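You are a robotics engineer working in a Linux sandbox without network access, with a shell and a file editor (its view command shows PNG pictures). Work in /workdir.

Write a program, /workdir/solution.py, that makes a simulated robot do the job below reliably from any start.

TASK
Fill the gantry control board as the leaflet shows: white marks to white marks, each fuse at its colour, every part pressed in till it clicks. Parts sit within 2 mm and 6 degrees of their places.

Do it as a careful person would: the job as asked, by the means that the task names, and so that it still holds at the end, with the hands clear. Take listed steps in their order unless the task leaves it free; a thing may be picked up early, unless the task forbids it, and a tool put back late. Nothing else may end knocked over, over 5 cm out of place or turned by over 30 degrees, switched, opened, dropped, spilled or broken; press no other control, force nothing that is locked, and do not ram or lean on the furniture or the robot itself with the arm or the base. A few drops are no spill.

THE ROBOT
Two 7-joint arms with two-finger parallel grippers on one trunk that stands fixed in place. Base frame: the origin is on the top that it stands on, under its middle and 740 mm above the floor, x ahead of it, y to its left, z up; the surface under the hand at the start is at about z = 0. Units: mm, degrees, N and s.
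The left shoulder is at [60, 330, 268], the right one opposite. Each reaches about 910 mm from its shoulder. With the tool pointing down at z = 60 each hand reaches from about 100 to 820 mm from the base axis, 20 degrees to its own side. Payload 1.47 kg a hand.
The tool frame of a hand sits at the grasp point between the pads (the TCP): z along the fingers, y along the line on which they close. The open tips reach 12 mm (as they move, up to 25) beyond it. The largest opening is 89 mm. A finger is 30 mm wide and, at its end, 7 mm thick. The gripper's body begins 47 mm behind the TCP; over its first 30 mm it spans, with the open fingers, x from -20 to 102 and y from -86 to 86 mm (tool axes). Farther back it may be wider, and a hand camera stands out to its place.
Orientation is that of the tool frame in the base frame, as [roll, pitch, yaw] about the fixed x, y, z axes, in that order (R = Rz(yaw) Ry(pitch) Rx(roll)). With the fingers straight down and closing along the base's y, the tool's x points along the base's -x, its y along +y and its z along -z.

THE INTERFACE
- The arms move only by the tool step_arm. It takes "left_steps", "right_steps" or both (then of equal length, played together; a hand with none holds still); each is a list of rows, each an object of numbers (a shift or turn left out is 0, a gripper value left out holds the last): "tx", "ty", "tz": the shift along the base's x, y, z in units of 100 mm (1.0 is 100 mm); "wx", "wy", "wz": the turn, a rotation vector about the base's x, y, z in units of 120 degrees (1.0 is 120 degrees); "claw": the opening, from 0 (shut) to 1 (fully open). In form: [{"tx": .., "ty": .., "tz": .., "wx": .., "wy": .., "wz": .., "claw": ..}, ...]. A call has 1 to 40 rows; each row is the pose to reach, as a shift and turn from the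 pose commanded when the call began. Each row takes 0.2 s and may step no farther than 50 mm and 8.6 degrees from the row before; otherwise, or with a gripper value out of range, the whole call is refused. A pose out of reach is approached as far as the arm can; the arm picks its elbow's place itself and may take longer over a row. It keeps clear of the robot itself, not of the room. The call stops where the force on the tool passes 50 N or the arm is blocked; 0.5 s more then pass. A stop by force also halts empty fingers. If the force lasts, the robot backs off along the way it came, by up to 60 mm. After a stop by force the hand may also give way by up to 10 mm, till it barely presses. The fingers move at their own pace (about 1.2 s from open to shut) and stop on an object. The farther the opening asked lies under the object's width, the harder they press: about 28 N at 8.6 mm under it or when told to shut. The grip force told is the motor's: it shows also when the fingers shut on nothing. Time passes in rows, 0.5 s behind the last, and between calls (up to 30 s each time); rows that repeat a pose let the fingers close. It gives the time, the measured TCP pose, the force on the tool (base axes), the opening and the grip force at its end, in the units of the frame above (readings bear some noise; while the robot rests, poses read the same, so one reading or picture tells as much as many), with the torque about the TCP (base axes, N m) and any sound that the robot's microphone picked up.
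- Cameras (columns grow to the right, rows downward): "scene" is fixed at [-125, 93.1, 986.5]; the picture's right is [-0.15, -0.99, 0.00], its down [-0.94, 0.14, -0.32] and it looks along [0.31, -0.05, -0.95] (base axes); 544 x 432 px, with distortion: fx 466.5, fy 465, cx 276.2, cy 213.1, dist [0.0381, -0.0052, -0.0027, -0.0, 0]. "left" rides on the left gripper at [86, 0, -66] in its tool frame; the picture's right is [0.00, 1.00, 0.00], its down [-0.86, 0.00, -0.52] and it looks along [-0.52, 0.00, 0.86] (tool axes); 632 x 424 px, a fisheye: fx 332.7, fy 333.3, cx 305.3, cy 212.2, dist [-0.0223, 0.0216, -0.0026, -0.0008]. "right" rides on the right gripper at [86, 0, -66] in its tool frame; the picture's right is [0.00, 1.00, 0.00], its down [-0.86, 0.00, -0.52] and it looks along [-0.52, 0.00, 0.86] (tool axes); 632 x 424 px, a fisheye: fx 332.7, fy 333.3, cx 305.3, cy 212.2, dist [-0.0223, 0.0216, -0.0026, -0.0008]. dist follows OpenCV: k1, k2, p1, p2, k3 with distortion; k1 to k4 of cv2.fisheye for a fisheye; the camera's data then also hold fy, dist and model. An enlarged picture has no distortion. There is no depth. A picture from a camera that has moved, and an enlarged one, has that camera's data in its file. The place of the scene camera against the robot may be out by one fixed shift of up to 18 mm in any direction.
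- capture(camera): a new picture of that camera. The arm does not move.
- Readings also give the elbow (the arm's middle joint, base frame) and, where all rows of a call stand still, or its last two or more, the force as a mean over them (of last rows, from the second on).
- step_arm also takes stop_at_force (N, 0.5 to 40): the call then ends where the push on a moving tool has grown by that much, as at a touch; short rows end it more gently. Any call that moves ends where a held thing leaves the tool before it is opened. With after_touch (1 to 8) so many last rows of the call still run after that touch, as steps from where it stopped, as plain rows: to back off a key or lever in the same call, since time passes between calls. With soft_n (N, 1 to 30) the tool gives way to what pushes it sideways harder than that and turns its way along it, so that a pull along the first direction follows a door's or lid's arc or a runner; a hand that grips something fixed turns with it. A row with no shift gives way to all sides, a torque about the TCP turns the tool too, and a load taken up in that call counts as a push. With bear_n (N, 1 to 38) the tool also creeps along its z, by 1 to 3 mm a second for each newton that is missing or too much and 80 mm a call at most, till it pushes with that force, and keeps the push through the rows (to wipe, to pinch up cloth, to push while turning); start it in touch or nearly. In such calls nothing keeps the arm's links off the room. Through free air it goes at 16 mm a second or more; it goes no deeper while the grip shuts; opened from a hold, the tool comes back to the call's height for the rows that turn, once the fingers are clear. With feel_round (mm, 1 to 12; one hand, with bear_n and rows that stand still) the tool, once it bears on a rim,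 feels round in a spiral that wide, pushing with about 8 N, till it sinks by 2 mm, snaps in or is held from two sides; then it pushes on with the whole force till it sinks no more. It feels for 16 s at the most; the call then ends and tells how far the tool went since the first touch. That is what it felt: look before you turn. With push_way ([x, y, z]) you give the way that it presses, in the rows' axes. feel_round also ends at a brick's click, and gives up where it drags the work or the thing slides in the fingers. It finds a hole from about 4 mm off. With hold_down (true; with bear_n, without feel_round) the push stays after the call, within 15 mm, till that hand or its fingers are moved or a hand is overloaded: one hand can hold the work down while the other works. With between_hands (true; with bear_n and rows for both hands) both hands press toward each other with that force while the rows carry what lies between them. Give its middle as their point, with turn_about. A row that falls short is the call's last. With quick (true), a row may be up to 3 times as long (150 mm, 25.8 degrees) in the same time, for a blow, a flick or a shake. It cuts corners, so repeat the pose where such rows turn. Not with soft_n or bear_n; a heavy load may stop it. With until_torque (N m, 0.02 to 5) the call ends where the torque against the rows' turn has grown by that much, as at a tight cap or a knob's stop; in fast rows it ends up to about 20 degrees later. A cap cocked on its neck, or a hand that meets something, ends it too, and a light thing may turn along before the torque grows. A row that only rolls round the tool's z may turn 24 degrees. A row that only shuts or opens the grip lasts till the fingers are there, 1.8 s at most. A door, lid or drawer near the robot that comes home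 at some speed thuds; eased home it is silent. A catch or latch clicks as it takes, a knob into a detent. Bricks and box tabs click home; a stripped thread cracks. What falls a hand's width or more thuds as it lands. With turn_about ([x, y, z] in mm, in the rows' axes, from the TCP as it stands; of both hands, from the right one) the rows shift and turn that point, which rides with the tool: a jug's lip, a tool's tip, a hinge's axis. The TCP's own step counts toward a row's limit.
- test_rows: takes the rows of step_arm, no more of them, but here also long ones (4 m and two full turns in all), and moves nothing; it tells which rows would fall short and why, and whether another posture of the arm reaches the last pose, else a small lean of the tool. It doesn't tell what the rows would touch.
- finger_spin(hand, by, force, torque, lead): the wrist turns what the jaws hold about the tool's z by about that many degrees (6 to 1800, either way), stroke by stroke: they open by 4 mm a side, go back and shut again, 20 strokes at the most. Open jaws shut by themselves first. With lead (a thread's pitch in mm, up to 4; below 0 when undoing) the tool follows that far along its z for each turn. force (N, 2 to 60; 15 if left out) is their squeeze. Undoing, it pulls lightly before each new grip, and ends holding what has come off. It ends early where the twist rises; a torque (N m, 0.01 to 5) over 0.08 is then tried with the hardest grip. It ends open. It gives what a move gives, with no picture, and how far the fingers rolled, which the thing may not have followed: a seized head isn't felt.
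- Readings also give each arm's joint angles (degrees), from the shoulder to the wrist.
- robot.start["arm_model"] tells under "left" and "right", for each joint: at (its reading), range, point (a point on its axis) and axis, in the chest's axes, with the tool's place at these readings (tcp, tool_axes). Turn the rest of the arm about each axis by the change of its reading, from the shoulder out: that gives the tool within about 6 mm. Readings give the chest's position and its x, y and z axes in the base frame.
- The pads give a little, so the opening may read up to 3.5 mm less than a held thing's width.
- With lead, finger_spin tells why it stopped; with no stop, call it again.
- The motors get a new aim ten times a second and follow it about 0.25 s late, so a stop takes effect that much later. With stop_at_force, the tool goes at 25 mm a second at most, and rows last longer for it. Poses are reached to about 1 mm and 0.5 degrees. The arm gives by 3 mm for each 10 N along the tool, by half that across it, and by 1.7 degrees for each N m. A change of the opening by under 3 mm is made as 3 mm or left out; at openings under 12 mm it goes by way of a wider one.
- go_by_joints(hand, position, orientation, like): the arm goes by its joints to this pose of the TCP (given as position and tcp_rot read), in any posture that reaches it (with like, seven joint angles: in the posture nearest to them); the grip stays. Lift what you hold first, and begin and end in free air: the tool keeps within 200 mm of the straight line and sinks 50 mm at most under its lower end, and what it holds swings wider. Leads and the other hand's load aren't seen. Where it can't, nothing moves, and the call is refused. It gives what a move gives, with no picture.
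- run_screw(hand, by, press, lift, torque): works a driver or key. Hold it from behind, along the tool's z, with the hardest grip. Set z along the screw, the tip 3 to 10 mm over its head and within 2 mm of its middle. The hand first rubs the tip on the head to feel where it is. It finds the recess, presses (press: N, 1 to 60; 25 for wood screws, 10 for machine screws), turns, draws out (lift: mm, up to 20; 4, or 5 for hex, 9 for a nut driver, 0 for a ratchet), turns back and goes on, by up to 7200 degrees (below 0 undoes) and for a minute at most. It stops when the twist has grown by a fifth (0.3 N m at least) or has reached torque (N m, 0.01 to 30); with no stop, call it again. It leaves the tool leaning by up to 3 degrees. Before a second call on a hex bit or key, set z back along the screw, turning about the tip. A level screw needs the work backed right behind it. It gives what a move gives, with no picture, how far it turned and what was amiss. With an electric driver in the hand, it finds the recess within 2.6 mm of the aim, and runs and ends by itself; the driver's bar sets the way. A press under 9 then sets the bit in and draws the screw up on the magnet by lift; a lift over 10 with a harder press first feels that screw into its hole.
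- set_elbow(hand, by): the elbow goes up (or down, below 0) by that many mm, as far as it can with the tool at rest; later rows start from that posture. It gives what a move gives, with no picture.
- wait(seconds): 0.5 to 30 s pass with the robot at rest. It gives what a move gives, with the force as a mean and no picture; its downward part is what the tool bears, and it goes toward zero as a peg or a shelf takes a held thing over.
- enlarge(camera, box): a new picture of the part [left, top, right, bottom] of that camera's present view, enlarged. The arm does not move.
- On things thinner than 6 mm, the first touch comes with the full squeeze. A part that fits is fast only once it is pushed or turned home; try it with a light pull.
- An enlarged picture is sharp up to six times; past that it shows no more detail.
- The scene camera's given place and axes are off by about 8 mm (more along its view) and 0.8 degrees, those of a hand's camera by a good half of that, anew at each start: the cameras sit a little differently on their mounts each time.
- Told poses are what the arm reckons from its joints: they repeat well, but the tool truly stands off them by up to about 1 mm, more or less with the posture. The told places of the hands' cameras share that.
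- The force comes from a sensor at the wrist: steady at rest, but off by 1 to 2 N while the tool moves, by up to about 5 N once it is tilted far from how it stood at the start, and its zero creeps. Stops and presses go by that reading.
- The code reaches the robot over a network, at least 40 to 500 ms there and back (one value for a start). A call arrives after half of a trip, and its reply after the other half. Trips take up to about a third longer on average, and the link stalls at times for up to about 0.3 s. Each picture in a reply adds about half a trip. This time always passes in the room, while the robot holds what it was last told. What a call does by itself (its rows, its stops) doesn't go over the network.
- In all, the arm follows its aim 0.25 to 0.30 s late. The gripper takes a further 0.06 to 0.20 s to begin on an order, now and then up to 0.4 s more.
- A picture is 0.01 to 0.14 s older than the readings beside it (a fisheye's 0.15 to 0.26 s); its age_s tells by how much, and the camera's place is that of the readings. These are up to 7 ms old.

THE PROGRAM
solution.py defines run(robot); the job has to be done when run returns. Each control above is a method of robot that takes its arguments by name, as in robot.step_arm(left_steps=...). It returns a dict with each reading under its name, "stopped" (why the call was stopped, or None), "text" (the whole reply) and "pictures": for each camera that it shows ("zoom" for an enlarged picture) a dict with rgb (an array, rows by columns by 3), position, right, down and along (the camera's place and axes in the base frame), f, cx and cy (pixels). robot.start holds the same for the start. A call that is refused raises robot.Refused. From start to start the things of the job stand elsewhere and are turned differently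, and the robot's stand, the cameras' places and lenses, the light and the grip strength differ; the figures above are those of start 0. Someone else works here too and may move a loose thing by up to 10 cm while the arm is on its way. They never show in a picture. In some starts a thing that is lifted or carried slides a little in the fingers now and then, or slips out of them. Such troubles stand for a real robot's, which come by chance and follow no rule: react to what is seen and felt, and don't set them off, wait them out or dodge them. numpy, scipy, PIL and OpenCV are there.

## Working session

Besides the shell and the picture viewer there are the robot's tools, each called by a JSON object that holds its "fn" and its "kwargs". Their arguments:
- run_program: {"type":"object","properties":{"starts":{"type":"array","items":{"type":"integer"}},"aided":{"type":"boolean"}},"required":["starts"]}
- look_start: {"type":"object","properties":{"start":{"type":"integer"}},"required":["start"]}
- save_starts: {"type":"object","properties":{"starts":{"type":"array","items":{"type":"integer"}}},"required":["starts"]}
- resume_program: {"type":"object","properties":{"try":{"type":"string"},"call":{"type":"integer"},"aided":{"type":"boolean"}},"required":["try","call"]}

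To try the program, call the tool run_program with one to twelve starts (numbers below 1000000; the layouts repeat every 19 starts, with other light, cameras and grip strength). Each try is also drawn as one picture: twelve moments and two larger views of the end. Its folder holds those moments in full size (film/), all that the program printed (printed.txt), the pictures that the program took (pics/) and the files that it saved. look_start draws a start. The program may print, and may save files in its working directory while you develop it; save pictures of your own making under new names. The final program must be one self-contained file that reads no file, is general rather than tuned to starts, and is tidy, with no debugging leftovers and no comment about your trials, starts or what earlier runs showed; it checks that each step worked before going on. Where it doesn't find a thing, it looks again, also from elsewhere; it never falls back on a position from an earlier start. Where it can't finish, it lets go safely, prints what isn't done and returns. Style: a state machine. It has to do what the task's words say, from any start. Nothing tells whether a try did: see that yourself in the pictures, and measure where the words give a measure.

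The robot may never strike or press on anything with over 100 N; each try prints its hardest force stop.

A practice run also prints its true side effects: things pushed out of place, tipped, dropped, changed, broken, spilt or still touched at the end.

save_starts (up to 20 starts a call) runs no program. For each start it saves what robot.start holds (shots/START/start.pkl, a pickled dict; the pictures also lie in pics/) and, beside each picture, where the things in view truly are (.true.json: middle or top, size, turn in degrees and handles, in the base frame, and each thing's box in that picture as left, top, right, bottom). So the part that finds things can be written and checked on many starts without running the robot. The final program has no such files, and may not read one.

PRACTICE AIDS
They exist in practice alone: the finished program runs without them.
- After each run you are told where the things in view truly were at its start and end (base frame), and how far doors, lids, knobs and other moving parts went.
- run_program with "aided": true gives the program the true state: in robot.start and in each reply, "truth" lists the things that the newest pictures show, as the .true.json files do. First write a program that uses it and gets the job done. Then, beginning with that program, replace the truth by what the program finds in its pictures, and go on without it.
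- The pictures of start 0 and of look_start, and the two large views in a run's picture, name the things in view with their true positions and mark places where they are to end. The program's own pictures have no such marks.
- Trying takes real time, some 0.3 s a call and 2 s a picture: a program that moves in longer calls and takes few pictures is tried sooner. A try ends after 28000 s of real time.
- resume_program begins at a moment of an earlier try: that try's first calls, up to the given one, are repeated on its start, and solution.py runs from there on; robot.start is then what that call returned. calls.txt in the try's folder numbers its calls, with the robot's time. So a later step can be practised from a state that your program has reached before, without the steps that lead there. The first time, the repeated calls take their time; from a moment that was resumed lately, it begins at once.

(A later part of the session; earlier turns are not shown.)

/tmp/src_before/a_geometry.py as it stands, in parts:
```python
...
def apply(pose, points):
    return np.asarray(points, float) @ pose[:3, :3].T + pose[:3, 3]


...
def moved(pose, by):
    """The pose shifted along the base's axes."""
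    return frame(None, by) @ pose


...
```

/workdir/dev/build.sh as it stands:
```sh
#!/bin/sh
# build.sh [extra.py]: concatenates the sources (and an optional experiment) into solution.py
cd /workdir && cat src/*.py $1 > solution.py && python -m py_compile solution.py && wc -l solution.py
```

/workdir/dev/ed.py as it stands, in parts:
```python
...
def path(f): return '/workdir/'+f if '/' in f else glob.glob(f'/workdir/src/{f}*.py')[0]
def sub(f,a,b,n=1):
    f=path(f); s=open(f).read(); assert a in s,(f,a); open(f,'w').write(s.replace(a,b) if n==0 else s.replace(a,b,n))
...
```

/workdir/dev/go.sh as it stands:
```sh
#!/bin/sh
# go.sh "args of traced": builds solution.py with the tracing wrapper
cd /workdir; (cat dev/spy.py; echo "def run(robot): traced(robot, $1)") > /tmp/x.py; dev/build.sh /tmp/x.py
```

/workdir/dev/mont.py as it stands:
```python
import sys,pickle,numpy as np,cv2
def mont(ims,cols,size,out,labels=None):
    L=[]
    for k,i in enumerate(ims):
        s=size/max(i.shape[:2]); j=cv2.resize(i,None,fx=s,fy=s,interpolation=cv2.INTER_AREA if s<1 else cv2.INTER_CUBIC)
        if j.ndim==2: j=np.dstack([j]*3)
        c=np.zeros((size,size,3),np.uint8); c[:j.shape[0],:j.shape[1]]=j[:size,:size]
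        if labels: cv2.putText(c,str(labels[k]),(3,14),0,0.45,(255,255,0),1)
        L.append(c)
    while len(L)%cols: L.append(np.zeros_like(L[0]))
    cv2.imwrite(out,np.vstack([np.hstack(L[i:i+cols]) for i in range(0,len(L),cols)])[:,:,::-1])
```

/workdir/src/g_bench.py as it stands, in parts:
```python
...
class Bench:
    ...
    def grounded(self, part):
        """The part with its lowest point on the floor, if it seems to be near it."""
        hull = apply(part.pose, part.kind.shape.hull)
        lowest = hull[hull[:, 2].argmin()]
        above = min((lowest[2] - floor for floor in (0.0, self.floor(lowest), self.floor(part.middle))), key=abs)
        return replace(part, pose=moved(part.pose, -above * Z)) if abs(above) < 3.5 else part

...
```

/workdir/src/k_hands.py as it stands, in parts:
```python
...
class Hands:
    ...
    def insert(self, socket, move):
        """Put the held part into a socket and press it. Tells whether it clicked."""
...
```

```bash
cd /workdir && cat src/k_hands.py src/l_job.py
```

```text
# ---------------------------------------------------------- handling parts

class Hands:
    """Takes, passes, lays down and seats one part at a time."""

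    # For each try at a socket: how far toward the camera it begins, as the part's place is least sure
    # that way; the push; and how widely the part feels round for its hole.
    TRIES = ((0, 28, 3), (1.2, 28, 3), (-1.2, 34, 3), (0, 34, 5))

    def __init__(self, mover, scout, planner):
        self.mover, self.scout, self.planner = mover, scout, planner
        self.rig, self.bench = mover.rig, mover.bench
        self.hand = self.kind = self.grasp = None

    def note_hold(self, hand, kind=None, grasp=None):
        self.hand, self.kind, self.grasp = hand, kind, grasp
        for each in HANDS:
            self.mover.held[each] = Part(kind, inverse(grasp.tool)) if grasp and each == hand else None

    def held(self):
        """The held part as it now stands in the base frame."""
        return Part(self.kind, self.rig.tool(self.hand) @ inverse(self.grasp.tool))

    def grips(self, hand, hold):
        return max(hold.width - 4.0, 1.0) < self.rig.opening(hand) < hold.width + 1.5

    def check_hold(self):
        if not self.grips(self.hand, self.grasp.hold):
            raise Trouble(f'the {self.kind.name} has slipped in the {self.hand} hand')

    def short_of(self, move, way):
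        """The hand, the pose and the joint angles of a move that is shifted some way."""
        pose = moved(move.pose, way)
        joints = self.rig.arms[move.hand].solve(pose, move.joints)
        if joints is None:
            raise Trouble(f'the {move.hand} arm has no posture for that pose')
        return move.hand, pose, joints

    def adjust(self, hand, pose):
        """Make a short, exact move."""
        self.mover.swing(hand, pose, self.rig.joints(hand))

    def rise(self, hand, height):
        """Lift a hand, straight up if it can and else backward."""
        for up in (height, height / 2):
            for pose in (moved(self.rig.aim[hand], up * Z), self.rig.aim[hand] @ shift(z=-up)):
                if self.rig.reaches(hand, pose):
                    return self.rig.glide(hand, pose, 10.0)
        raise Trouble(f'the {hand} hand cannot rise')

    def close_in(self, hand, pose, beyond=0.0):
        """Slide the open fingers round a part. A touch near the end of the way is the floor under it."""
        if not self.rig.reaches(hand, pose):
            raise Trouble(f'the {hand} hand would meet the robot')
        if self.rig.feel(hand, pose @ shift(z=beyond)):
            short = apply(inverse(self.rig.tool(hand)), pose[:3, 3])[2]
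            self.adjust(hand, self.rig.tool(hand) @ shift(z=-0.7 if short < 2.5 else -STANDOFF + short))
            if short >= 2.5:
                raise Trouble(f'the {hand} fingers met something {short:.0f} mm early')

    def shut_on(self, hand, part, grasp):
        """Grip a part, and give the grasp as it came about."""
        self.rig.grip(hand, 0)
        if not self.grips(hand, grasp.hold):
            width = self.rig.opening(hand)
            self.rig.grip(hand, grasp.opening)
            raise Trouble(f'the {hand} fingers shut to {width:.0f} mm and not on the {part.kind.name}')
        astray = apply(inverse(part.pose @ grasp.tool), self.rig.tool(hand)[:3, 3])
        return replace(grasp, tool=grasp.tool @ shift(astray[0], 0, astray[2]))

    def hover_over(self, part, move):
        """Bring the open fingers over a loose part and measure it from there. Gives None where it is gone."""
        hand = move.hand
        self.rig.grip(hand, move.grasp.opening)
        self.mover.go(*self.short_of(move, -STANDOFF * move.pose[:3, 2]))
        view = self.scout.look(hand, part.middle, part.kind.shape.span + 14)
        seen = followed(view, self.bench.grounded(part), resting(part), [turn(Z, quarter + a) for quarter in (0, 90, 180, 270) for a in range(-12, 13, 4)], 7)
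        return seen if (seen.worth > 0.25 and seen.support > 0.52) or (seen.worth > 0.12 and seen.support > 0.7) else None

    def pick(self, part, move):
        hand, pose = move.hand, part.pose @ move.grasp.tool
        self.adjust(hand, pose @ shift(z=-STANDOFF))
        tips = box_gaps(posed(pose, move.grasp.boxes()), TABLE).min() - self.bench.floor(part.middle)
        self.close_in(hand, pose, 2.0 if -2 < tips < 1.5 else 0.0)
        self.note_hold(hand, part.kind, self.shut_on(hand, part, move.grasp))
        self.bench.loose.remove(part)
        self.rise(hand, 65)
        self.check_hold()

    def measure_held(self, play, view=None, least_support=0.52):
        """Measure how the part sits in the fingers."""
        self.grasp = self.grasp.squared(self.kind)
        part, tool = self.held(), self.rig.tool(self.hand)
        view = view or self.scout.look(self.hand, part.middle, part.kind.shape.span + 8)
        self.check_hold()
        seen = in_fingers(view, part, tool, play)
        if seen.support < least_support:
            raise Trouble(f'the {part.kind.name} does not show in the {self.hand} hand as it should')
        self.note_hold(self.hand, self.kind, replace(self.grasp, tool=inverse(seen.pose) @ tool))

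    def pass_over(self, giving, taking):
        """Pass the held part to the other hand."""
        giver, taker, grasp = giving.hand, taking.hand, taking.grasp
        self.mover.go(giver, giving.pose, giving.joints)
        self.check_hold()
        self.rig.grip(taker, grasp.opening)
        _, far, joints = self.short_of(taking, -(STANDOFF + 35) * taking.pose[:3, 2])
        self.mover.travel(taker, far, joints)
        try:
            taken = self.take_over(taking)
        except Trouble:
            self.rig.glide(taker, far, 10.0)
            raise
        self.rig.grip(giver, self.grasp.hold.width + 9)
        self.note_hold(taker, self.kind, taken)
        self.rig.glide(giver, self.rig.aim[giver] @ shift(z=-STANDOFF - 35), 10.0)
        self.check_hold()

    def take_over(self, taking):
        """Shut the free hand on the part that the other holds out to it."""
        taker, grasp, expected = taking.hand, taking.grasp, taking.pose @ inverse(taking.grasp.tool)
        self.adjust(taker, taking.pose @ shift(z=-STANDOFF))
        part = self.held()
        view = self.scout.look(taker, part.middle, part.kind.shape.span + 10)
        view.blockers.append((finger_shape(self.rig.opening(self.hand)), self.rig.tool(self.hand)))
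        part = followed(view, part, loose_in_roll(part, spring(1.0, 2.0)), [np.eye(4)], 5)
        if part.support < 0.4 or norm(part.middle - apply(expected, self.kind.shape.middle)) > 3.0:
            raise Trouble(f'the {self.kind.name} has slid in the {self.hand} hand')
        if part.kind.round:
            roll = heading(apply(inverse(placed(part.pose, (0, 0, 0))), expected[:3, 0]))
            grasp = replace(grasp, tool=turn(Z, roll) @ grasp.tool)
        self.adjust(taker, part.pose @ grasp.tool @ shift(z=-STANDOFF))
        self.close_in(taker, part.pose @ grasp.tool)
        return self.shut_on(taker, part, grasp)

    def lay_down(self, move):
        """Lay the held part on the table, and give it as it then lies."""
        hand = self.hand
        self.mover.go(*self.short_of(move, 35 * Z))
        self.rig.feel(hand, moved(move.pose, -3 * Z))
        if self.rig.tool(hand)[2, 3] > move.pose[2, 3] + 6:
            self.rise(hand, 30)
            raise Trouble('the spot on the table is not free')
        self.bench.loose.append(self.held())
        self.let_go(10)
        return self.bench.loose[-1]

    def let_go(self, wider):
        """Open the fingers this much wider than the part, and lift them off it."""
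        hand = self.hand
        self.rig.grip(hand, self.grasp.hold.width + wider)
        self.note_hold(hand)
        self.rise(hand, 35)

    def lower_and_let_go(self):
        """Set the held part down on whatever is under it."""
        tool = self.rig.tool(self.hand)
        self.rig.step(self.hand, self.rig.rows(self.hand, moved(tool, -tool[2, 3] * Z), 4.0), stop_at_force=4.0)
        self.let_go(10)

    def sight_board(self, view, part):
        """The board's pose as a close view shows it behind a part, or None."""
        view.blockers.append((part.kind.shape, part.pose))
        fit = fit_edges([view], BOARD, self.bench.board, spring((1.5, 1.5, 0.4), (0.1, 0.1, 0.2)), (2, 1, 0.5))
        view.blockers.pop()
        return fit.pose if fit.support > 0.3 else None

    def sight_socket(self, socket, move, play=0.3, least_support=0.5):
        """The tool's pose that seats the held part, from one picture of it and the socket."""
        view = self.scout.look(self.hand, (self.held().middle + apply(self.bench.board, socket.seat[:3, 3])) / 2, 46)
        self.measure_held(play, view, least_support)
        board = self.sight_board(view, self.held())
        if board is None:
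            raise Trouble('the board does not show well')
        goal = min((board @ socket.seat @ turn(Z, a) @ self.grasp.tool for a in self.kind.turns),
                   key=lambda goal: gap(goal, move.pose)[1])
        if (np.array(gap(goal, move.pose)) > (6, 10)).any():
            self.rise(self.hand, 20)
            raise Trouble(f'the {self.kind.name} has shifted in the {self.hand} hand')
        return goal

    def insert(self, socket, move):
        """Put the held part into a socket and press it. Tells whether it clicked."""
        hand, pins, play = self.hand, -self.kind.shape.low[2], 0.3
        self.mover.go(*self.short_of(move, (pins + 10) * Z))
        goal = self.sight_socket(socket, move)
        for toward, force, search in self.TRIES:
            self.adjust(hand, moved(goal, (pins + 4) * Z))
            goal, play = self.sight_socket(socket, move, play), 1.5
            self.adjust(hand, moved(goal, (pins + 2.5) * Z + toward * unit(goal[:3, 0] * (1, 1, 0))))
            if self.rig.bear(hand, force, 3, feel_round=search):
                return True
            if (self.rig.tool(hand) - goal)[2, 3] < pins / 2:
                goal = self.sight_socket(socket, replace(move, pose=goal), play, 0.2)
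                if (self.rig.tool(hand) - goal)[2, 3] < pins / 2:
                    return False
            self.adjust(hand, moved(self.rig.tool(hand), 8 * Z))
        self.rise(hand, 20)
        raise Trouble(f'the {self.kind.name} does not enter {socket.name}')

    def height_seen(self, socket):
        """How far the part in a socket stands above its seat, as the hand's camera sees it; or None."""
        part = self.bench.seated[socket]
        view = self.scout.look(self.hand, part.middle, 46, socket)
        board = self.sight_board(view, part)
        if board is None:
            return None
        seat, stiffness = board @ socket.seat, spring((0.15, 0.15, 2), (1.5, 1.5, 0.5))
        seen = max((judged([view], part.kind, fit_edges([view], part.kind.shape, seat @ shift(z=z), stiffness, (1.6, 0.9, 0.5)))
                    for z in np.arange(0, 1 - part.kind.shape.low[2], 2.0)), key=lambda found: found.worth)
        return apply(inverse(seat), seen.middle)[2] - part.kind.shape.middle[2] if seen.worth > 0.25 else None

    def height_in(self, socket):
        """The same, from where the hand stands or else from two other sides; None with no part there."""
        middle = self.bench.seated[socket].middle
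        height = self.height_seen(socket) if norm(self.rig.tool(self.hand)[:3, 3] - middle) < 120 else None
        for bearings in ((180, 135, 225), (90, 270, 0)):
            if height is None:
                self.hand = self.scout.nearer_hand(middle)
                if works(self.mover.face, self.hand, middle, 215, (30, 40), bearings):
                    height = self.height_seen(socket)
        return height

    def press_home(self, move):
        """Press a part down with the shut fingertips; the move is theirs with the part seated.
        Tells whether it clicked."""
        hand = move.hand
        self.rig.grip(hand, 0)
        self.mover.go(*self.short_of(move, 25 * Z))
        self.rig.feel(hand, move.pose)
        clicked = self.rig.bear(hand, 30, 14, soft_n=4)
        self.rise(hand, 35)
        self.rig.grip(hand, 40)
        self.hand = hand
        return clicked


# --------------------------------------------------------------- the job

@dataclass
class Effort:
    """What has been spent on the present step."""
    states: int = 0
    mishaps: int = 0
    misses: int = 0
    tours: int = 0
    presses: int = 0


class Job:
    """The state machine: each state is a method that gives the next state."""

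    MOST = Effort(states=90, misses=4, tours=3, presses=2)
    # How high a seated part may seem to stand.
    HOME = 2.0

    def __init__(self, robot):
        self.rig, self.bench = Rig(robot), Bench()
        self.mover = Mover(self.rig, self.bench)
        self.scout, self.planner = Scout(self.mover), Planner(self.mover)
        self.hands = Hands(self.mover, self.scout, self.planner)
        self.socket = self.part = self.move = self.taking = self.last_seen = None
        self.agenda, self.done = SOCKETS * 2, []
        self.spent, self.clicked = Effort(), False

    def run(self):
        state = self.begin
        while state:
            self.spent.states += 1
            if self.spent.states == self.MOST.states:
                state = self.give_up
            elif self.spent.states == self.MOST.states + 10:
                state = self.finish
            try:
                state = state()
            except (Trouble, ArithmeticError, LookupError, ValueError, cv2.error) as trouble:
                print(f'{self.socket.name if self.socket else "Survey"}: {trouble}.')
                state = self.recover

    def begin(self):
        for hand in HANDS:
            works(self.rig.glide, hand, moved(self.rig.tool(hand), max(0, 320 - self.rig.tool(hand)[2, 3]) * Z))
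        return self.survey

    def survey(self):
        if self.spent.tours == self.MOST.tours:
            return self.give_up
        self.spent.tours, self.spent.misses = self.spent.tours + 1, 0
        self.scout.survey()
        return self.locate if self.socket else self.choose

    def choose(self):
        """Turn to the leaflet's next step. Steps that failed come up once more at the end."""
        self.agenda = [socket for socket in self.agenda if socket not in self.done]
        self.socket = self.agenda.pop(0) if self.agenda else None
        self.part = self.move = None
        self.spent, self.clicked = Effort(), False
        self.planner.barred.clear()
        if not self.socket:
            return self.finish
        return self.verify if self.socket in self.bench.seated else self.locate

    def locate(self):
        """Choose a loose part for the socket, and measure it closely unless it plainly stands upright."""
        kind, self.move = self.socket.kind, None
        parts = ([part for part in self.bench.loose if part.kind is kind]
                 or [part for part in self.bench.doubtful if part.kind is kind])
        if not parts or self.spent.misses == self.MOST.misses:
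            return self.survey
        self.part = max(parts, key=lambda part: part.worth)
        self.part = self.scout.confirmed(self.part, self.spent.mishaps > 0)
        self.spent.misses = 0 if self.part else self.spent.misses + 1
        return self.approach if self.part else self.locate

    def search(self):
        self.spent.mishaps += 1
        self.scout.search_near(self.last_seen)
        return self.locate

    def approach(self):
        part = self.part
        self.move = self.planner.picking(part, self.socket)
        if not self.move:
            self.planner.barred.clear()
            raise Trouble(f'the fingers have no room round the {part.kind.name}')
        seen = self.hands.hover_over(part, self.move)
        if not seen:
            self.planner.bar(self.move.hand, self.move.pose)
            part.worth, self.last_seen = 0.1, part.middle
            return self.search
        distance, angle = gap(part.pose, seen.pose)
        part.pose = seen.pose
        return self.pick if distance < 2.5 and angle < 12 else self.approach

    def pick(self):
        self.hands.pick(self.part, self.move)
        return self.route

    def route(self):
        """See how the part sits in the fingers, and choose its way from there."""
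        hands, obstacles, self.move = self.hands, self.bench.obstacles(), None
        hands.measure_held(0.8)
        self.move = self.planner.seating(hands.hand, hands.grasp, self.socket, obstacles)
        if self.move:
            return self.insert
        for taken in self.planner.takings(hands.hand, hands.grasp, self.socket, obstacles)[:2]:
            self.move, self.taking = self.planner.meeting(hands.hand, hands.grasp, taken) or (None, None)
            if self.move:
                return self.pass_over
        return self.lay_down

    def pass_over(self):
        self.hands.pass_over(self.move, self.taking)
        return self.route

    def lay_down(self):
        hands = self.hands
        self.move = self.planner.setting_down(hands.hand, hands.kind, hands.grasp)
        if not self.move:
            raise Trouble('there is no free spot on the table')
        self.part = hands.lay_down(self.move)
        return self.locate if self.spent.states < self.MOST.states else self.give_up

    def insert(self):
        self.clicked = self.hands.insert(self.socket, self.move)
        return self.release

    def release(self):
        """Leave the part in its socket."""
        self.bench.seated[self.socket] = Part(self.socket.kind, self.bench.board @ self.socket.seat)
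        self.part = self.move = None
        self.spent.presses = 0
        self.hands.let_go(7)
        return self.verify

    def verify(self):
        """A part is home when it has clicked, or been pressed once more, and shows at
        the height of its seat. One that will not go home is taken for a loose one."""
        height = self.hands.height_in(self.socket)
        if height is not None and height < self.HOME and (self.clicked or self.spent.presses):
            self.done.append(self.socket)
            return self.choose
        if height is not None and self.spent.presses < self.MOST.presses:
            return self.press
        self.last_seen, self.clicked = self.bench.seated.pop(self.socket).middle, False
        return self.search

    def press(self):
        self.spent.presses += 1
        self.move = self.planner.pressing(self.socket)
        if self.move:
            self.clicked = self.hands.press_home(self.move)
        return self.verify

    def recover(self):
        """Go on from what the hands now hold."""
        hands, move, self.move = self.hands, self.move, None
        if not self.socket:
            return self.begin
        if hands.grasp and self.rig.grip(hands.hand, 0) < 1.0:
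            self.last_seen = hands.held().middle
            if norm(hands.held().pose[:3, 3] - apply(self.bench.board, self.socket.seat[:3, 3])) < 20:
                return self.release
            hands.let_go(20)
            return self.search
        self.spent.mishaps += 1
        if move:
            self.planner.bar(move.hand, move.pose)
        if hands.grasp:
            return self.route if self.spent.mishaps % 3 and hands.grips(hands.hand, hands.grasp.hold) else self.lay_down
        if self.part:
            self.part.worth = 0.0
        return self.verify if self.socket in self.bench.seated else self.locate

    def give_up(self):
        self.spent.states = max(self.spent.states, self.MOST.states)
        if self.hands.grasp:
            return self.lay_down
        return self.choose if self.socket else self.finish

    def finish(self):
        """Leave the hands empty and clear of the work, and tell what is not done."""
        steps = [self.hands.lower_and_let_go] if self.hands.grasp else []
        for step in steps + [partial(self.mover.park, hand) for hand in HANDS]:
            try:
                step()
            except Trouble as trouble:
                print(f'Finish: {trouble}.')
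        missing = [socket.name for socket in SOCKETS if socket not in self.done]
        print('Not done: ' + ', '.join(missing) if missing else 'All parts are seated.')


def run(robot):
    Job(robot).run()
```

```bash
cd /workdir && cat dev/spy.py dev/t_kin.py dev/tr.sh dev/at.py dev/ed.py; cat dev/show.py
```

```text
# ---- development aids
import pickle, time, os, traceback, re
np.set_printoptions(suppress=True, precision=2, linewidth=170)
LOG = []; MOVES = []; TRACE = open('trace.txt', 'w')
def say(*a): print(*a, file=TRACE, flush=True)
class Spy:
    def __init__(s, robot):
        s.r = robot; s.start = robot.start; s.Refused = robot.Refused; s.last = dict(robot.start); s.tag = None; s.n = 0; s.job = None
    def __getattr__(s, name):
        def f(**k):
            try:
                r = getattr(s.r, name)(**k)
            except s.Refused as e:
                h = k.get('hand', 'left'); say('      REFUSED', name, h, str(e)[:24], 'from', np.array(s.last[h + '_position']), np.round(s.last[h + '_joint angles']), 'to', np.array(k.get('position', 0)), np.round(k.get('like', 0)))
                MOVES.append(dict(ok=False, k=k, last={a: b for a, b in s.last.items() if a not in ('pictures', 'text', 'truth')})); raise
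            if name == 'go_by_joints': MOVES.append(dict(ok=True, k=k, last={a: b for a, b in s.last.items() if a not in ('pictures', 'text', 'truth')}, after=r[k['hand'] + '_joint angles'], took=r['time'] - s.last['time']))
            s.n += 1
            if name != 'test_rows': s.last.update(r)
            elif 'every row is in reach' not in r['text']: say('      test:', r['text'][:260].replace('\n', ' '))
            if name == 'enlarge':
                LOG.append(dict(tag=s.tag, camera=s.job and s.job.rig.camera(k['camera']), n=s.n, hand=k['camera'], picture=r['pictures']['zoom'], truth=r.get('truth'),
                                reading={a: b for a, b in s.last.items() if a not in ('pictures', 'text', 'truth')}))
            extra = {a: b for a, b in k.items() if not a.endswith('_steps')} if name == 'step_arm' else {}
            sound = r.get('heard') or []
            h = 'left' if 'left_steps' in k or k.get('hand') == 'left' else 'right'
            claw = name == 'step_arm' and 'claw' in k[h + '_steps'][0]
            if extra or sound or r.get('stopped') or claw:
                say(f'      #{s.n} {name} {h} {extra} pos {r.get(h + "_position")} F {r.get(h + "_ft_force")} w {r.get(h + "_gripper_width")} g {r.get(h + "_grip_force")} | {r.get("stopped")} | {sound}')
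            return r
        return f
def save_log():
    for l in LOG:
        l['picture'] = dict(l['picture'], rgb=cv2.imencode('.jpg', l['picture']['rgb'], [cv2.IMWRITE_JPEG_QUALITY, 96, cv2.IMWRITE_JPEG_SAMPLING_FACTOR, cv2.IMWRITE_JPEG_SAMPLING_FACTOR_444])[1])
    pickle.dump(LOG, open('log.pkl', 'wb'))
def desc(g): return f'hold{g.hold.axis} w{g.hold.width} +{g.opening-g.hold.width:.0f} z{g.tool[:3,2]} x{g.tool[:3,0]} tip{apply(g.tool,(0,0,tip_reach(g.hold.width)))} A{g.contact():.0f}'
def wrap_method(cls, name, after):
    old = getattr(cls, name)
    def new(self, *a, **k):
        r = old(self, *a, **k); after(self, r, *a, **k); return r
    setattr(cls, name, new)
_followed = followed
def followed(view, part, stiffness, rotations, slack, *more):
    r = _followed(view, part, stiffness, rotations, slack, *more)
    say(f'    followed#{len(LOG)-1} {part.kind.name} worth {r.worth:.2f} sup {r.support:.2f} moved {r.middle - part.middle} turned {untwist(inverse(part.pose) @ r.pose)[3:]}')
    LOG[-1].setdefault('fits', []).append((part.kind.name, part.pose, r.pose, r.worth)); LOG[-1]['camera'] = view.camera
    return r
_in_fingers = in_fingers
def in_fingers(view, part, tool, play):
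    r = _in_fingers(view, part, tool, play)
    say(f'    held#{len(LOG)-1} {part.kind.name} worth {r.worth:.2f} sup {r.support:.2f} moved {(r.middle - part.middle) @ tool[:3,:3]} turned {untwist(inverse(tool) @ r.pose @ inverse(part.pose) @ tool)[3:]}')
    LOG[-1].setdefault('fits', []).append((part.kind.name, part.pose, r.pose, r.worth)); LOG[-1]['camera'] = view.camera
    return r
wrap_method(Planner, 'picking', lambda s, m, p, so: say('    plan', p.middle, m and (m.hand, round(float(m.cost), 1), desc(m.grasp))))
wrap_method(Hands, 'sight_socket', lambda s, g, *a, **k: say('    goal', g[:3, 3], 'from here', untwist(inverse(g) @ s.rig.tool(s.hand)), desc(s.grasp)))
wrap_method(Scout, 'inspect', lambda s, m, p: say('    inspect', p.middle, m and (m.middle, m.pose[2, :3], round(float(m.worth), 2))))
wrap_method(Hands, 'height_seen', lambda s, h, *a: say(f'    height#{len(LOG)-1}', h))
wrap_method(Planner, 'meeting', lambda s, m, h, a, b: say('    meeting', desc(a), '->', desc(b), m and [(x.hand, x.pose[:3, 3], x.pose[:3, 2]) for x in m]))
def snapshot(job):
    b = job.bench; P = lambda p: (p.kind.name, p.pose, p.worth); h = job.hands
    return dict(board=b.board, leaflet=b.leaflet, holder=b.holder, corr=dict(job.rig.correction), mount=job.rig.mount, loose=[P(p) for p in b.loose], doubtful=[P(p) for p in b.doubtful],
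                seated={s.name: P(p) for s, p in b.seated.items()}, aim=dict(job.rig.aim), res=[])
def restore(job, d):
    b = job.bench; P = lambda t: Part(next(k for k in KINDS if k.name == t[0]), t[1], t[2])
    b.board, b.leaflet, b.holder, job.rig.correction, job.rig.mount, job.rig.aim = d['board'], d['leaflet'], d['holder'], d['corr'], d['mount'], d['aim']
    b.loose, b.doubtful = [P(t) for t in d['loose']], [P(t) for t in d['doubtful']]
    b.seated = {s: P(d['seated'][s.name]) for s in SOCKETS if s.name in d['seated']}; job.scout.tours = 1
def freeze(o, memo):
    if id(o) in memo: return memo[id(o)]
    if isinstance(o, Kind): return {'@': 'kind', 'n': o.name}
    if isinstance(o, Socket): return {'@': 'socket', 'n': o.name}
    if isinstance(o, (Part, Grasp, Move, Hold, Effort)):
        memo[id(o)] = d = {'@': type(o).__name__}; d['v'] = {k: freeze(v, memo) for k, v in vars(o).items()}; return d
    if isinstance(o, dict): return {'@': 'dict', 'v': [(freeze(k, memo), freeze(v, memo)) for k, v in o.items()]}
    if isinstance(o, (list, tuple)): return type(o)(freeze(v, memo) for v in o)
    return o.copy() if isinstance(o, np.ndarray) else o
def thaw(o, memo):
    if isinstance(o, (list, tuple)): return type(o)(thaw(v, memo) for v in o)
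    if not isinstance(o, dict): return o
    if id(o) in memo: return memo[id(o)]
    t = o['@']
    if t == 'kind': return next(k for k in KINDS if k.name == o['n'])
    if t == 'socket': return next(k for k in SOCKETS if k.name == o['n'])
    if t == 'dict': return {thaw(k, memo): thaw(v, memo) for k, v in o['v']}
    memo[id(o)] = r = globals()[t](**{k: thaw(v, memo) for k, v in o['v'].items()}); return r
def holders(job): return dict(job=job, bench=job.bench, mover=job.mover, hands=job.hands, scout=job.scout, planner=job.planner, rig=job.rig)
SKIP = ('rig', 'bench', 'mover', 'hands', 'scout', 'planner', 'robot', 'reading', 'arms', 'lenses', 'postures')
def full(job): return freeze({n: {k: v for k, v in vars(o).items() if k not in SKIP and not callable(v)} for n, o in holders(job).items()}, {})
def unfull(job, d):
    for n, attrs in thaw(d, {}).items(): vars(holders(job)[n]).update(attrs)
SNAPS = {}; STATES = []
def traced(robot, resume=None, only=None, state=None):
    """resume=(run, call) restores the bench at a choose; state=(run, index) restores everything at any state"""
    robot = Spy(robot); t0 = time.time(); old = resume or state
    if old:
        first = f'/workdir/runs/{old[0]}/start.pkl'
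        first = pickle.load(open(first if os.path.exists(first) else f'/workdir/shots/{old[0].split("start")[1]}/start.pkl', 'rb'))
        now = {**first, **robot.start, 'pictures': first['pictures']}
        robot.start = first; job = Job(robot); job.rig.reading = dict(now); robot.last = dict(now)
    else:
        job = Job(robot)
    robot.job = job
    pickle.dump({k: v for k, v in robot.start.items()}, open('start.pkl', 'wb'))
    for name in [n for n in vars(Job) if not n.startswith('_') and n != 'run' and callable(getattr(Job, n)) and getattr(Job, n).__code__.co_argcount == 1]:
        def w(f=getattr(job, name), name=name):
            robot.tag = (name, job.socket and job.socket.name)
            if name == 'choose': SNAPS[robot.n] = snapshot(job)
            say(f'[S{len(STATES)} c{robot.n} t={job.rig.reading["time"]:.0f} real={time.time() - t0:.0f}] {name} {job.socket and job.socket.name}')
            STATES.append(dict(name=name, n=robot.n, time=job.rig.reading['time'], state=full(job), reading={a: b for a, b in job.rig.reading.items() if a not in ('pictures', 'text', 'truth')}))
            try: return f()
            except Trouble as e: say('  TROUBLE', e); raise
            except Exception: say('  BUG', traceback.format_exc()[-900:]); raise
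        w.__name__ = name
        setattr(job, name, w)
    if resume:
        d = pickle.load(open(f'/workdir/runs/{resume[0]}/snaps.pkl', 'rb'))[resume[1]]; robot.n = resume[1]
        restore(job, d); job.begin = job.choose; job.done = list(job.bench.seated)
    if state:
        d = pickle.load(open(f'/workdir/runs/{state[0]}/states.pkl', 'rb'))[state[1]]; robot.n = d['n']
        unfull(job, d['state']); job.rig.reading = {**d['reading'], **{k: v for k, v in now.items() if k in d['reading'] and first.get(k) is not v}}; job.begin = getattr(job, d['name'])
    if only is not None: job.agenda = [s for s in SOCKETS if s.name in only]
    try: job.run()
    except Exception: print(traceback.format_exc()[-900:])
    finally:
        save_log(); pickle.dump(SNAPS, open('snaps.pkl', 'wb')); pickle.dump(STATES, open('states.pkl', 'wb')); pickle.dump(MOVES, open('moves.pkl', 'wb'))
        if SNAPS: pickle.dump(SNAPS[min(SNAPS)], open('bench.pkl', 'wb'))
    print('time', job.rig.reading['time'], 'real', round(time.time() - t0), 'seated', len(job.done))
"""the whole job on a kinematic stand-in for the robot, with true places instead of vision"""
from lib import *
import traceback
def true_bench(s):
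    T=truth(s); N={t['name']:t for t in T}
    off=np.array(N['white puzzle piece']['centre'][:2])-(380,-368) if 'white puzzle piece' in N else np.array(N['dark output flange']['centre'][:2])-(302,550)
    board=shift(*(off+(295,40))); h=N['pink parts holder']
    holder=shift(*h['centre'][:2])@turn(Z,h['yaw']+90)
    if 'control board leaflet' in N: l=N['control board leaflet']; leaflet=shift(*l['centre'][:2])@turn(Z,wrap(2*(l['yaw']+90))/2)@shift(-96)
    else: leaflet=board@shift(185,0)
    parts=[]
    for k,t in true_parts(s):
        R=turn(Z,t['yaw']+90)
        if t['tilt']>45: R=R@(turn(X,90) if 'fuse' in k.name else turn(Y,90))
        p=about_middle(k.shape,R,t['centre']); low=apply(p,k.shape.hull)[:,2].min(); f=max(t['foot_top_z'][0],0)
        parts.append(Part(k,moved(p,(f-low)*Z),.9))
    return board,leaflet,holder,parts
class Eye:
    def __init__(s,e): s.eye=e
class Fake:
    class Refused(Exception): pass
    def __init__(s,n):
        s.start=pickle.load(open(f'/workdir/shots/{n}/start.pkl','rb')); s.arms={h:Arm(h,s.start) for h in HANDS}
        s.j={h:np.array(s.start[h+'_joint angles'],float) for h in HANDS}; s.w={h:88. for h in HANDS}; s.t=0; s.job=None; s.worst={}
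        s.p={h:s.arms[h].pose(s.j[h]) for h in HANDS}
    def reply(s):
        r={'stopped':None,'time':s.t}
        for h in HANDS:
            a=pose_arguments(s.p[h]); r.update({h+'_position':a['position'],h+'_tcp_rot':a['orientation'],h+'_joint angles':s.j[h].tolist(),h+'_gripper_width':s.w[h]})
        return r
    def clear(s,h,j):
        m=s.job.mover; b=hand_boxes(s.w[h]); return min(m.room_between(h,j,b,s.j[OTHER[h]],hand_boxes(s.w[OTHER[h]]))+3,m.own_room(h,j,b)+13)
    def go_by_joints(s,hand,position,orientation,like):
        pose=frame(Rotation.from_euler('xyz',orientation,degrees=True).as_matrix(),position); j=s.arms[hand].solve(pose,like)
        if j is None: j=np.array(like) if gap(s.arms[hand].pose(like),pose)[0]<1 else None
        if j is None or min(s.clear(hand,x) for x in np.linspace(s.j[hand],j,12))<0: print('      refused',hand,np.round(position)); raise s.Refused('no way')
        s.t+=1+np.abs(j-s.j[hand]).max()/42; s.j[hand]=j; s.p[hand]=pose; return s.reply()
    def play(s,k):
        h='left' if 'left_steps' in k else 'right'; j=s.j[h]; pose=s.p[h]
        for row in k[h+'_steps']:
            v=np.array([row.get(a,0) for a in ('tx','ty','tz','wx','wy','wz')])*np.repeat((100,120),3); d=twist(v)
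            if not v.any(): continue
            pose=frame(d[:3,:3]@s.p[h][:3,:3],s.p[h][:3,3]+v[:3]); j=s.arms[h].solve(pose,j)
            if j is None or s.clear(h,j)<0: return h,None,None
        return h,j,pose
    def test_rows(s,**k): return {'text':'every row is in reach' if s.play(k)[1] is not None else 'short'}
    def step_arm(s,**k):
        h,j,pose=s.play(k); s.t+=.5+.2*len(k[h+'_steps'])
        if j is not None: s.j[h],s.p[h]=j,pose
        c=k[h+'_steps'][0].get('claw')
        if c is not None: s.w[h]=c*89 or s.width; s.t+=.8
        return s.reply()
def simulate(n,verbose=False):
    robot=Fake(n); job=robot.job=Job(robot); board,leaflet,holder,parts=true_bench(n); b=job.bench; H=job.hands; log=[]
    def survey():
        if b.board is None:
            for hand,spot in Scout.TILES:
                if not works(job.mover.face,hand,spot,430,(0,15,30),range(0,360,60),range(0,360,90)): log.append(f'  no tile {hand} {spot}')
            b.board=board; looks=[]
            job.scout.look=lambda h,*a: (looks.append(h),Eye(job.rig.camera(h)[:3,3]))[1]; globals()['calibrate']=lambda v,bd:(bd,job.rig.correction); import lib; lib.calibrate=globals()['calibrate']
            job.scout.calibrate_cameras(); log.append(f'  stations {looks.count("left")}+{looks.count("right")} t={robot.t:.0f}')
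            b.leaflet,b.holder,b.loose=leaflet,holder,parts
    job.scout.survey=survey
    import lib
    lib.measure=lambda views,kind,middle,bench:(len(views)<2 and log.append('  one view only'),next(replace(p) for p in b.loose if norm(p.middle-middle)<1))[1]
    job.scout.look=lambda h,*a:Eye(job.rig.camera(h)[:3,3])
    def hover(part,move):
        job.rig.grip(move.hand,move.grasp.opening); job.mover.go(*H.short_of(move,-STANDOFF*move.pose[:3,2])); robot.width=move.grasp.hold.width
        log.append(f'  {job.socket.name:9} {part.middle.round()} {move.hand} cost {move.cost:.1f} tilt {lean(-move.pose[:3,2]):.0f} A{move.grasp.contact():.0f} +{move.grasp.opening-move.grasp.hold.width:.0f} other j1 {robot.j[OTHER[move.hand]][0]:.0f}'+(' spare' if move.grasp.hold.spare else '')); return part
    H.hover_over=hover; H.measure_held=lambda *a:None; H.sight_socket=lambda so,move,*a:move.pose; H.height_in=lambda so:0
    def take(taking):
        H.adjust(taking.hand,taking.pose@shift(z=-STANDOFF)); H.close_in(taking.hand,taking.pose); robot.width=taking.grasp.hold.width; log[-1]+=' PASS'; return H.shut_on(taking.hand,H.held(),taking.grasp)
    H.take_over=take
    def bear(hand,*a,**k): job.rig.glide(hand,job.move.pose); return True
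    job.rig.bear=bear
    old=H.lay_down
    def lay(m):
        p=old(m); log[-1]+=' LAY'; k=p.kind
        if lean(p.pose[:3,2])<50: p.pose=axes(p.pose[:3,0],Z,p.pose[:3,3])
        return b.grounded(p) if False else replace(p,pose=moved(p.pose,-apply(p.pose,k.shape.hull)[:,2].min()*Z))
    H.lay_down=lay
    t=time.time(); job.run()
    print(f'== {n}: {len(job.done)} done, robot {robot.t:.0f} s, cpu {time.time()-t:.0f} s')
    for l in log:
        if verbose or not('cost' in l) or float(l.split('cost ')[1].split()[0])>8 or 'LAY' in l: print(l)
    sys.stdout.flush()
if __name__=='__main__':
    for n in eval(sys.argv[1]): simulate(n,len(sys.argv)>2)
#!/bin/sh
# tr.sh run: the trace, shortened
sed -e 's/stopped in row [0-9]* ([a-z]* hand): the force on the tool changed by as much as was asked; the commanded pose now lies on the row.s line, as far along as the tool got/TOUCH/; s/ | None | \[\]//; s/ | \[\]//; s/step_arm //; s/np.float64//g; s/array//g; s/stop_at_force/saf/; s/  */ /g; s/\[ /[/g; s/ \]/]/g' /workdir/runs/$1*/trace.txt
"""at.py RUN index: the calls.txt number for a state"""
import sys,pickle,glob
run=glob.glob(f'/workdir/runs/{sys.argv[1]}*')[0]; S=pickle.load(open(run+'/states.pkl','rb'))[int(sys.argv[2])]
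C=[l.split() for l in open(run+'/calls.txt')]
print(run.split('/')[-1],S['name'],'my n',S['n'],'time',S['time'],[' '.join(c) for c in C if abs(float(c[1])-S['time'])<0.25])
import glob
def path(f): return '/workdir/'+f if '/' in f else glob.glob(f'/workdir/src/{f}*.py')[0]
def sub(f,a,b,n=1):
    f=path(f); s=open(f).read(); assert a in s,(f,a); open(f,'w').write(s.replace(a,b) if n==0 else s.replace(a,b,n))
def between(f,a,b,new):
    f=path(f); s=open(f).read(); i=s.index(a); j=s.index(b,i) if b else len(s); open(f,'w').write(s[:i]+new+s[j:])
from lib import *
def view_of(l): return View(l['picture'],l.get('camera',told_camera(l['picture'])),[(finger_shape(l['reading'][l['hand']+'_gripper_width']),tool_of(l))])
if __name__=='__main__':
    L=load(sys.argv[1]); I=eval(sys.argv[2]); I=[I] if isinstance(I,int) else list(I); ims=[]
    for i in I:
        l=L[i]; v=view_of(l); im=(255*(v.rgb/255.)**.7).astype('u1')
        for n,p0,p1,w in l.get('fits',[])[-1:] if len(sys.argv)<5 else []: im=draw(v,kind_of(n).shape,p1,im)
        ims.append(im)
    size=int(sys.argv[3]) if len(sys.argv)>3 else 400
    mont(ims,min(len(ims),1600//size),size,'/workdir/viz/a.png',[f'{i} {L[i]["tag"][0]} {L[i]["hand"]}' for i in I])
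```

```bash
cd /workdir && python - <<'E'
import sys; sys.path.insert(0,'dev')
from ed import *
sub('dev/t_kin.py',"        return b.grounded(p) if False else replace(p,pose=moved(p.pose,-apply(p.pose,k.shape.hull)[:,2].min()*Z))\n","        p.pose=moved(p.pose,-apply(p.pose,k.shape.hull)[:,2].min()*Z); return p\n")
E
cat dev/lib.py; cd dev; export OMP_NUM_THREADS=1; (python t_kin.py 'range(0,19,2)' > /tmp/k0.txt 2>&1 &) ; timeout 570 python t_kin.py 'range(1,19,2)' > /tmp/k1.txt 2>&1; cat /tmp/k0.txt /tmp/k1.txt
```

```text
import glob,sys,pickle,os
sys.path.insert(0,'/workdir/dev')
for _f in sorted(glob.glob('/workdir/src/*.py')): exec(compile(open(_f).read(),_f,'exec'))
from mont import mont
np.set_printoptions(suppress=True,precision=2,linewidth=170)
def draw(view,shape,pose,im=None,col=(255,255,0),gam=.7):
    if im is None: im=(255*(view.rgb/255.)**gam).astype('u1')
    i,p,w=shape.edges_from(apply(inverse(pose),view.eye)); P=apply(pose,p); s=view.shows(P)
    for u in view.project(P[s]): cv2.circle(im,tuple(np.round(u*16).astype(int).tolist()),int(16*1.3),col,-1,cv2.LINE_AA,4)
    return im
import json,time
def truth(s):
    th={}
    for c in ['scene','left','right']:
        for t in json.load(open(f'/workdir/shots/{s%19}/pics/000_{c}.true.json'))['things']: th[(t['name'],tuple(t['centre']))]=t
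    return list(th.values())
def kind_of(name):
    return next((k for k in KINDS if k.name in name),None)
def true_parts(s): return [(kind_of(t['name']),t) for t in truth(s) if kind_of(t['name'])]
def load(run):
    L=_load(run)
    for l in L:
        if l['picture']['rgb'].ndim<3: l['picture']['rgb']=cv2.imdecode(l['picture']['rgb'],1)
    return L
def _load(run):
    return pickle.load(open(glob.glob(f'/workdir/runs/{run}*/log.pkl')[0] if not os.path.isdir(f'/workdir/runs/{run}') else f'/workdir/runs/{run}/log.pkl','rb'))
def tool_of(l,h=None):
    h=h or l['hand']; r=l['reading']; return frame(Rotation.from_euler('xyz',r[h+'_tcp_rot'],degrees=True).as_matrix(),r[h+'_position'])
SURVEYS={13:'010_start13',12:'010_start12',**{s:f'013_start{s}' for s in (2,6,8,11,15,18)}}
All parts are seated.
== 0: 13 done, robot 616 s, cpu 65 s
  stations 5+5 t=66
  MOTOR Z   [399. -85.   6.] left cost 12.7 tilt 24 A72 +9 other j1 -20 LAY
  15 A      [ 161. -231.    3.] left cost 12.3 tilt 12 A37 +13 other j1 -20 LAY
  RELAY A   [344. 241.  18.] left cost 0.1 tilt 0 A394 +13 other j1 -20
  RELAY B   [147.  31.  17.] left cost 0.1 tilt 0 A394 +13 other j1 -20
All parts are seated.
== 2: 13 done, robot 508 s, cpu 48 s
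  stations 5+5 t=67
  RELAY A   [311. 236.  17.] left cost 0.3 tilt 0 A394 +13 other j1 -20
  RELAY B   [297. 292.  18.] right cost 0.8 tilt 0 A394 +13 other j1 -20
All parts are seated.
== 4: 13 done, robot 540 s, cpu 45 s
  stations 5+5 t=71
  RELAY A   [301. 215.  18.] left cost 0.1 tilt 0 A394 +13 other j1 -20
  RELAY B   [239. 209.  18.] right cost 0.5 tilt 0 A394 +13 other j1 -20
All parts are seated.
== 6: 13 done, robot 605 s, cpu 47 s
  stations 5+5 t=67
  PROCESSOR [541. 209.   9.] left cost 11.8 tilt 12 A48 +13 other j1 -20 spare LAY
  20 A      [ 412. -168.    3.] right cost 12.2 tilt 24 A29 +13 other j1 -20 LAY
  15 A      [ 413. -202.    3.] left cost 11.9 tilt 0 A74 +13 other j1 -20 spare LAY
  RELAY A   [155.  27.  18.] left cost 0.1 tilt 0 A394 +13 other j1 -20
  RELAY B   [198. -81.  18.] right cost 0.2 tilt 0 A394 +13 other j1 -20
All parts are seated.
== 8: 13 done, robot 562 s, cpu 64 s
  stations 4+4 t=76
  20 A      [461.  87.   3.] left cost 10.1 tilt 0 A63 +13 other j1 -20 LAY
  10 A      [401.  76.  15.] left cost 15.2 tilt 12 A14 +9 other j1 -20 spare LAY
  RELAY A   [319. 431.  18.] left cost 0.6 tilt 0 A394 +13 other j1 -20
  RELAY B   [150. 402.  18.] left cost 6.8 tilt 24 A178 +13 other j1 -20
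DRIVER Y: the left hand has no free way to [504. 360.  64.].
DRIVER Y: the right arm has no posture for that pose.
DRIVER Z: the right arm has no posture for that pose.
DRIVER Z: the right arm has no posture for that pose.
      refused left [366. 442. 318.]
      refused left [223. 612. 318.]
      refused left [116. 651. 318.]
      refused left [116. 651. 318.]
All parts are seated.
== 10: 13 done, robot 620 s, cpu 62 s
  stations 5+5 t=71
  10 A      [350. -24.  15.] right cost 12.4 tilt 0 A48 +13 other j1 -20 spare LAY
  RELAY A   [122. 221.  17.] right cost 1.7 tilt 12 A338 +13 other j1 -100
  RELAY B   [325. 370.  17.] left cost 0.1 tilt 0 A394 +13 other j1 -20
      refused right [262. 227. 199.]
      refused right [259. 301. 137.]
      refused right [250. 333. 117.]
      refused right [243. 347. 109.]
DRIVER Y: go_by_joints was refused: no way.
      refused left [366. 441. 318.]
      refused left [223. 612. 318.]
      refused left [117. 651. 318.]
      refused left [117. 651. 318.]
      refused left [223. 612. 318.]
      refused left [171. 636. 318.]
All parts are seated.
== 12: 13 done, robot 730 s, cpu 85 s
  stations 4+4 t=75
  PROCESSOR [ 54. 448.   9.] left cost 12.9 tilt 36 A37 +13 other j1 -20 LAY
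  DRIVER Y  [234. 372.  11.] right cost 5.5 tilt 24 A96 +13 other j1 -100 LAY
  20 A      [235. -22.   3.] left cost 10.3 tilt 0 A63 +13 other j1 -20 LAY
  15 A      [345.  81.   3.] left cost 11.8 tilt 0 A74 +13 other j1 -20 spare LAY
  RELAY A   [314. 379.  17.] left cost 3.9 tilt 24 A272 +13 other j1 -20
  RELAY B   [278. 496.  17.] left cost 2.5 tilt 12 A338 +13 other j1 -20
All parts are seated.
== 14: 13 done, robot 515 s, cpu 48 s
  stations 5+5 t=67
  RELAY A   [171.  83.  17.] right cost 0.3 tilt 0 A394 +13 other j1 -20
  RELAY B   [420. 313.  17.] left cost 0.1 tilt 0 A394 +13 other j1 -20
      refused left [366. 441. 318.]
      refused left [223. 612. 318.]
      refused left [223. 612. 318.]
      refused left [223. 612. 318.]
All parts are seated.
== 16: 13 done, robot 502 s, cpu 51 s
  stations 4+5 t=68
  10 A      [273.  56.  15.] right cost 8.6 tilt 0 A18 +6 other j1 -20 PASS
  RELAY A   [165. 190.  18.] right cost 1.8 tilt 12 A338 +13 other j1 -100
  RELAY B   [287. 374.  18.] left cost 1.0 tilt 12 A338 +13 other j1 -20
All parts are seated.
== 1: 13 done, robot 556 s, cpu 75 s
  stations 4+4 t=76
  RELAY A   [327. 357.  17.] left cost 0.6 tilt 0 A394 +13 other j1 -20
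  RELAY B   [325. 470.  18.] left cost 0.2 tilt 0 A394 +13 other j1 -20
PROCESSOR: the right hand has no free way to [ 36. 155.  64.].
PROCESSOR: the right hand has no free way to [ 39. 160.  63.].
PROCESSOR: the right hand has no free way to [ 41. 165.  62.].
All parts are seated.
== 3: 13 done, robot 707 s, cpu 79 s
  stations 5+5 t=66
  PROCESSOR [ 28. 139.   9.] right cost 12.8 tilt 24 A36 +13 other j1 -20 spare LAY
  20 A      [ 237. -132.    3.] right cost 11.5 tilt 0 A74 +13 other j1 -20 spare LAY
  10 A      [244.  48.  15.] left cost 20.9 tilt 48 A13 +6 other j1 -20 LAY
  RELAY A   [370. 276.  17.] left cost 0.1 tilt 0 A394 +13 other j1 -20
  RELAY B   [184. 131.  18.] right cost 0.3 tilt 0 A394 +13 other j1 -20
All parts are seated.
== 5: 13 done, robot 540 s, cpu 60 s
  stations 5+5 t=67
  20 A      [ 435. -152.    3.] right cost 12.7 tilt 12 A39 +13 other j1 -20 spare LAY
  RELAY A   [418.  97.  18.] left cost 0.1 tilt 0 A394 +13 other j1 -20
  RELAY B   [233. 235.  18.] right cost 0.6 tilt 0 A394 +13 other j1 -20
All parts are seated.
== 7: 13 done, robot 583 s, cpu 63 s
  stations 5+5 t=67
  20 A      [ 307. -258.    3.] right cost 10.2 tilt 0 A63 +13 other j1 -20 LAY
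  15 A      [ 449. -230.    3.] right cost 12.4 tilt 0 A48 +13 other j1 -20 spare LAY
  RELAY A   [360. 256.  17.] left cost 0.1 tilt 0 A394 +13 other j1 -20
  RELAY B   [221. 237.  18.] right cost 0.8 tilt 0 A394 +13 other j1 -20
All parts are seated.
== 9: 13 done, robot 588 s, cpu 59 s
  stations 5+5 t=66
  2200 uF   [ 202. -239.    9.] left cost 8.1 tilt 12 A46 +13 other j1 -20 PASS
  10 A      [243. -75.  15.] right cost 11.4 tilt 12 A37 +13 other j1 -20 LAY
  RELAY A   [417. 238.  17.] left cost 0.1 tilt 0 A394 +13 other j1 -20
  RELAY B   [172. 221.  18.] right cost 1.5 tilt 12 A338 +13 other j1 -100
All parts are seated.
== 11: 13 done, robot 532 s, cpu 81 s
  stations 5+5 t=67
  15 A      [ 545. -214.    3.] left cost 12.2 tilt 12 A37 +13 other j1 -20 LAY
  RELAY A   [179.  64.  17.] left cost 0.1 tilt 0 A394 +13 other j1 -20
  RELAY B   [113. 258.  18.] right cost 7.7 tilt 24 A117 +13 other j1 -20
All parts are seated.
== 13: 13 done, robot 520 s, cpu 49 s
  stations 5+5 t=67
  RELAY A   [426. 201.  18.] left cost 0.1 tilt 0 A394 +13 other j1 -20
  RELAY B   [272. 268.  18.] right cost 0.7 tilt 0 A394 +13 other j1 -20
All parts are seated.
== 15: 13 done, robot 571 s, cpu 58 s
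  stations 5+5 t=66
  15 A      [ 178. -307.    3.] left cost 15.2 tilt 24 A30 +13 other j1 -20 spare LAY
  RELAY A   [127.  92.  18.] right cost 0.3 tilt 0 A394 +13 other j1 -20
  RELAY B   [237. 321.  18.] right cost 1.8 tilt 12 A338 +13 other j1 -20
```

```bash
cd /workdir && sleep 45; tail -12 /tmp/k0.txt; tail -12 /tmp/k1.txt; pgrep -fa t_kin; dev/go.sh ""
```

```text
  stations 4+5 t=68
  10 A      [273.  56.  15.] right cost 8.6 tilt 0 A18 +6 other j1 -20 PASS
  RELAY A   [165. 190.  18.] right cost 1.8 tilt 12 A338 +13 other j1 -100
  RELAY B   [287. 374.  18.] left cost 1.0 tilt 12 A338 +13 other j1 -20
All parts are seated.
== 18: 13 done, robot 563 s, cpu 86 s
  stations 4+5 t=68
  PROCESSOR [153. 426.   9.] left cost 13.0 tilt 36 A37 +13 other j1 -20 LAY
  2200 uF   [491.  78.   9.] right cost 10.8 tilt 0 A108 +13 other j1 -20 LAY
  20 A      [ 314. -110.    3.] right cost 10.4 tilt 0 A63 +13 other j1 -20 LAY
  RELAY A   [229. 318.  18.] left cost 2.3 tilt 12 A338 +13 other j1 -20
  RELAY B   [340. 401.  17.] left cost 0.2 tilt 0 A394 +13 other j1 -20
  RELAY B   [113. 258.  18.] right cost 7.7 tilt 24 A117 +13 other j1 -20
All parts are seated.
== 13: 13 done, robot 520 s, cpu 49 s
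  stations 5+5 t=67
  RELAY A   [426. 201.  18.] left cost 0.1 tilt 0 A394 +13 other j1 -20
  RELAY B   [272. 268.  18.] right cost 0.7 tilt 0 A394 +13 other j1 -20
All parts are seated.
== 15: 13 done, robot 571 s, cpu 58 s
  stations 5+5 t=66
  15 A      [ 178. -307.    3.] left cost 15.2 tilt 24 A30 +13 other j1 -20 spare LAY
  RELAY A   [127.  92.  18.] right cost 0.3 tilt 0 A394 +13 other j1 -20
  RELAY B   [237. 321.  18.] right cost 1.8 tilt 12 A338 +13 other j1 -20
2507 solution.py
```

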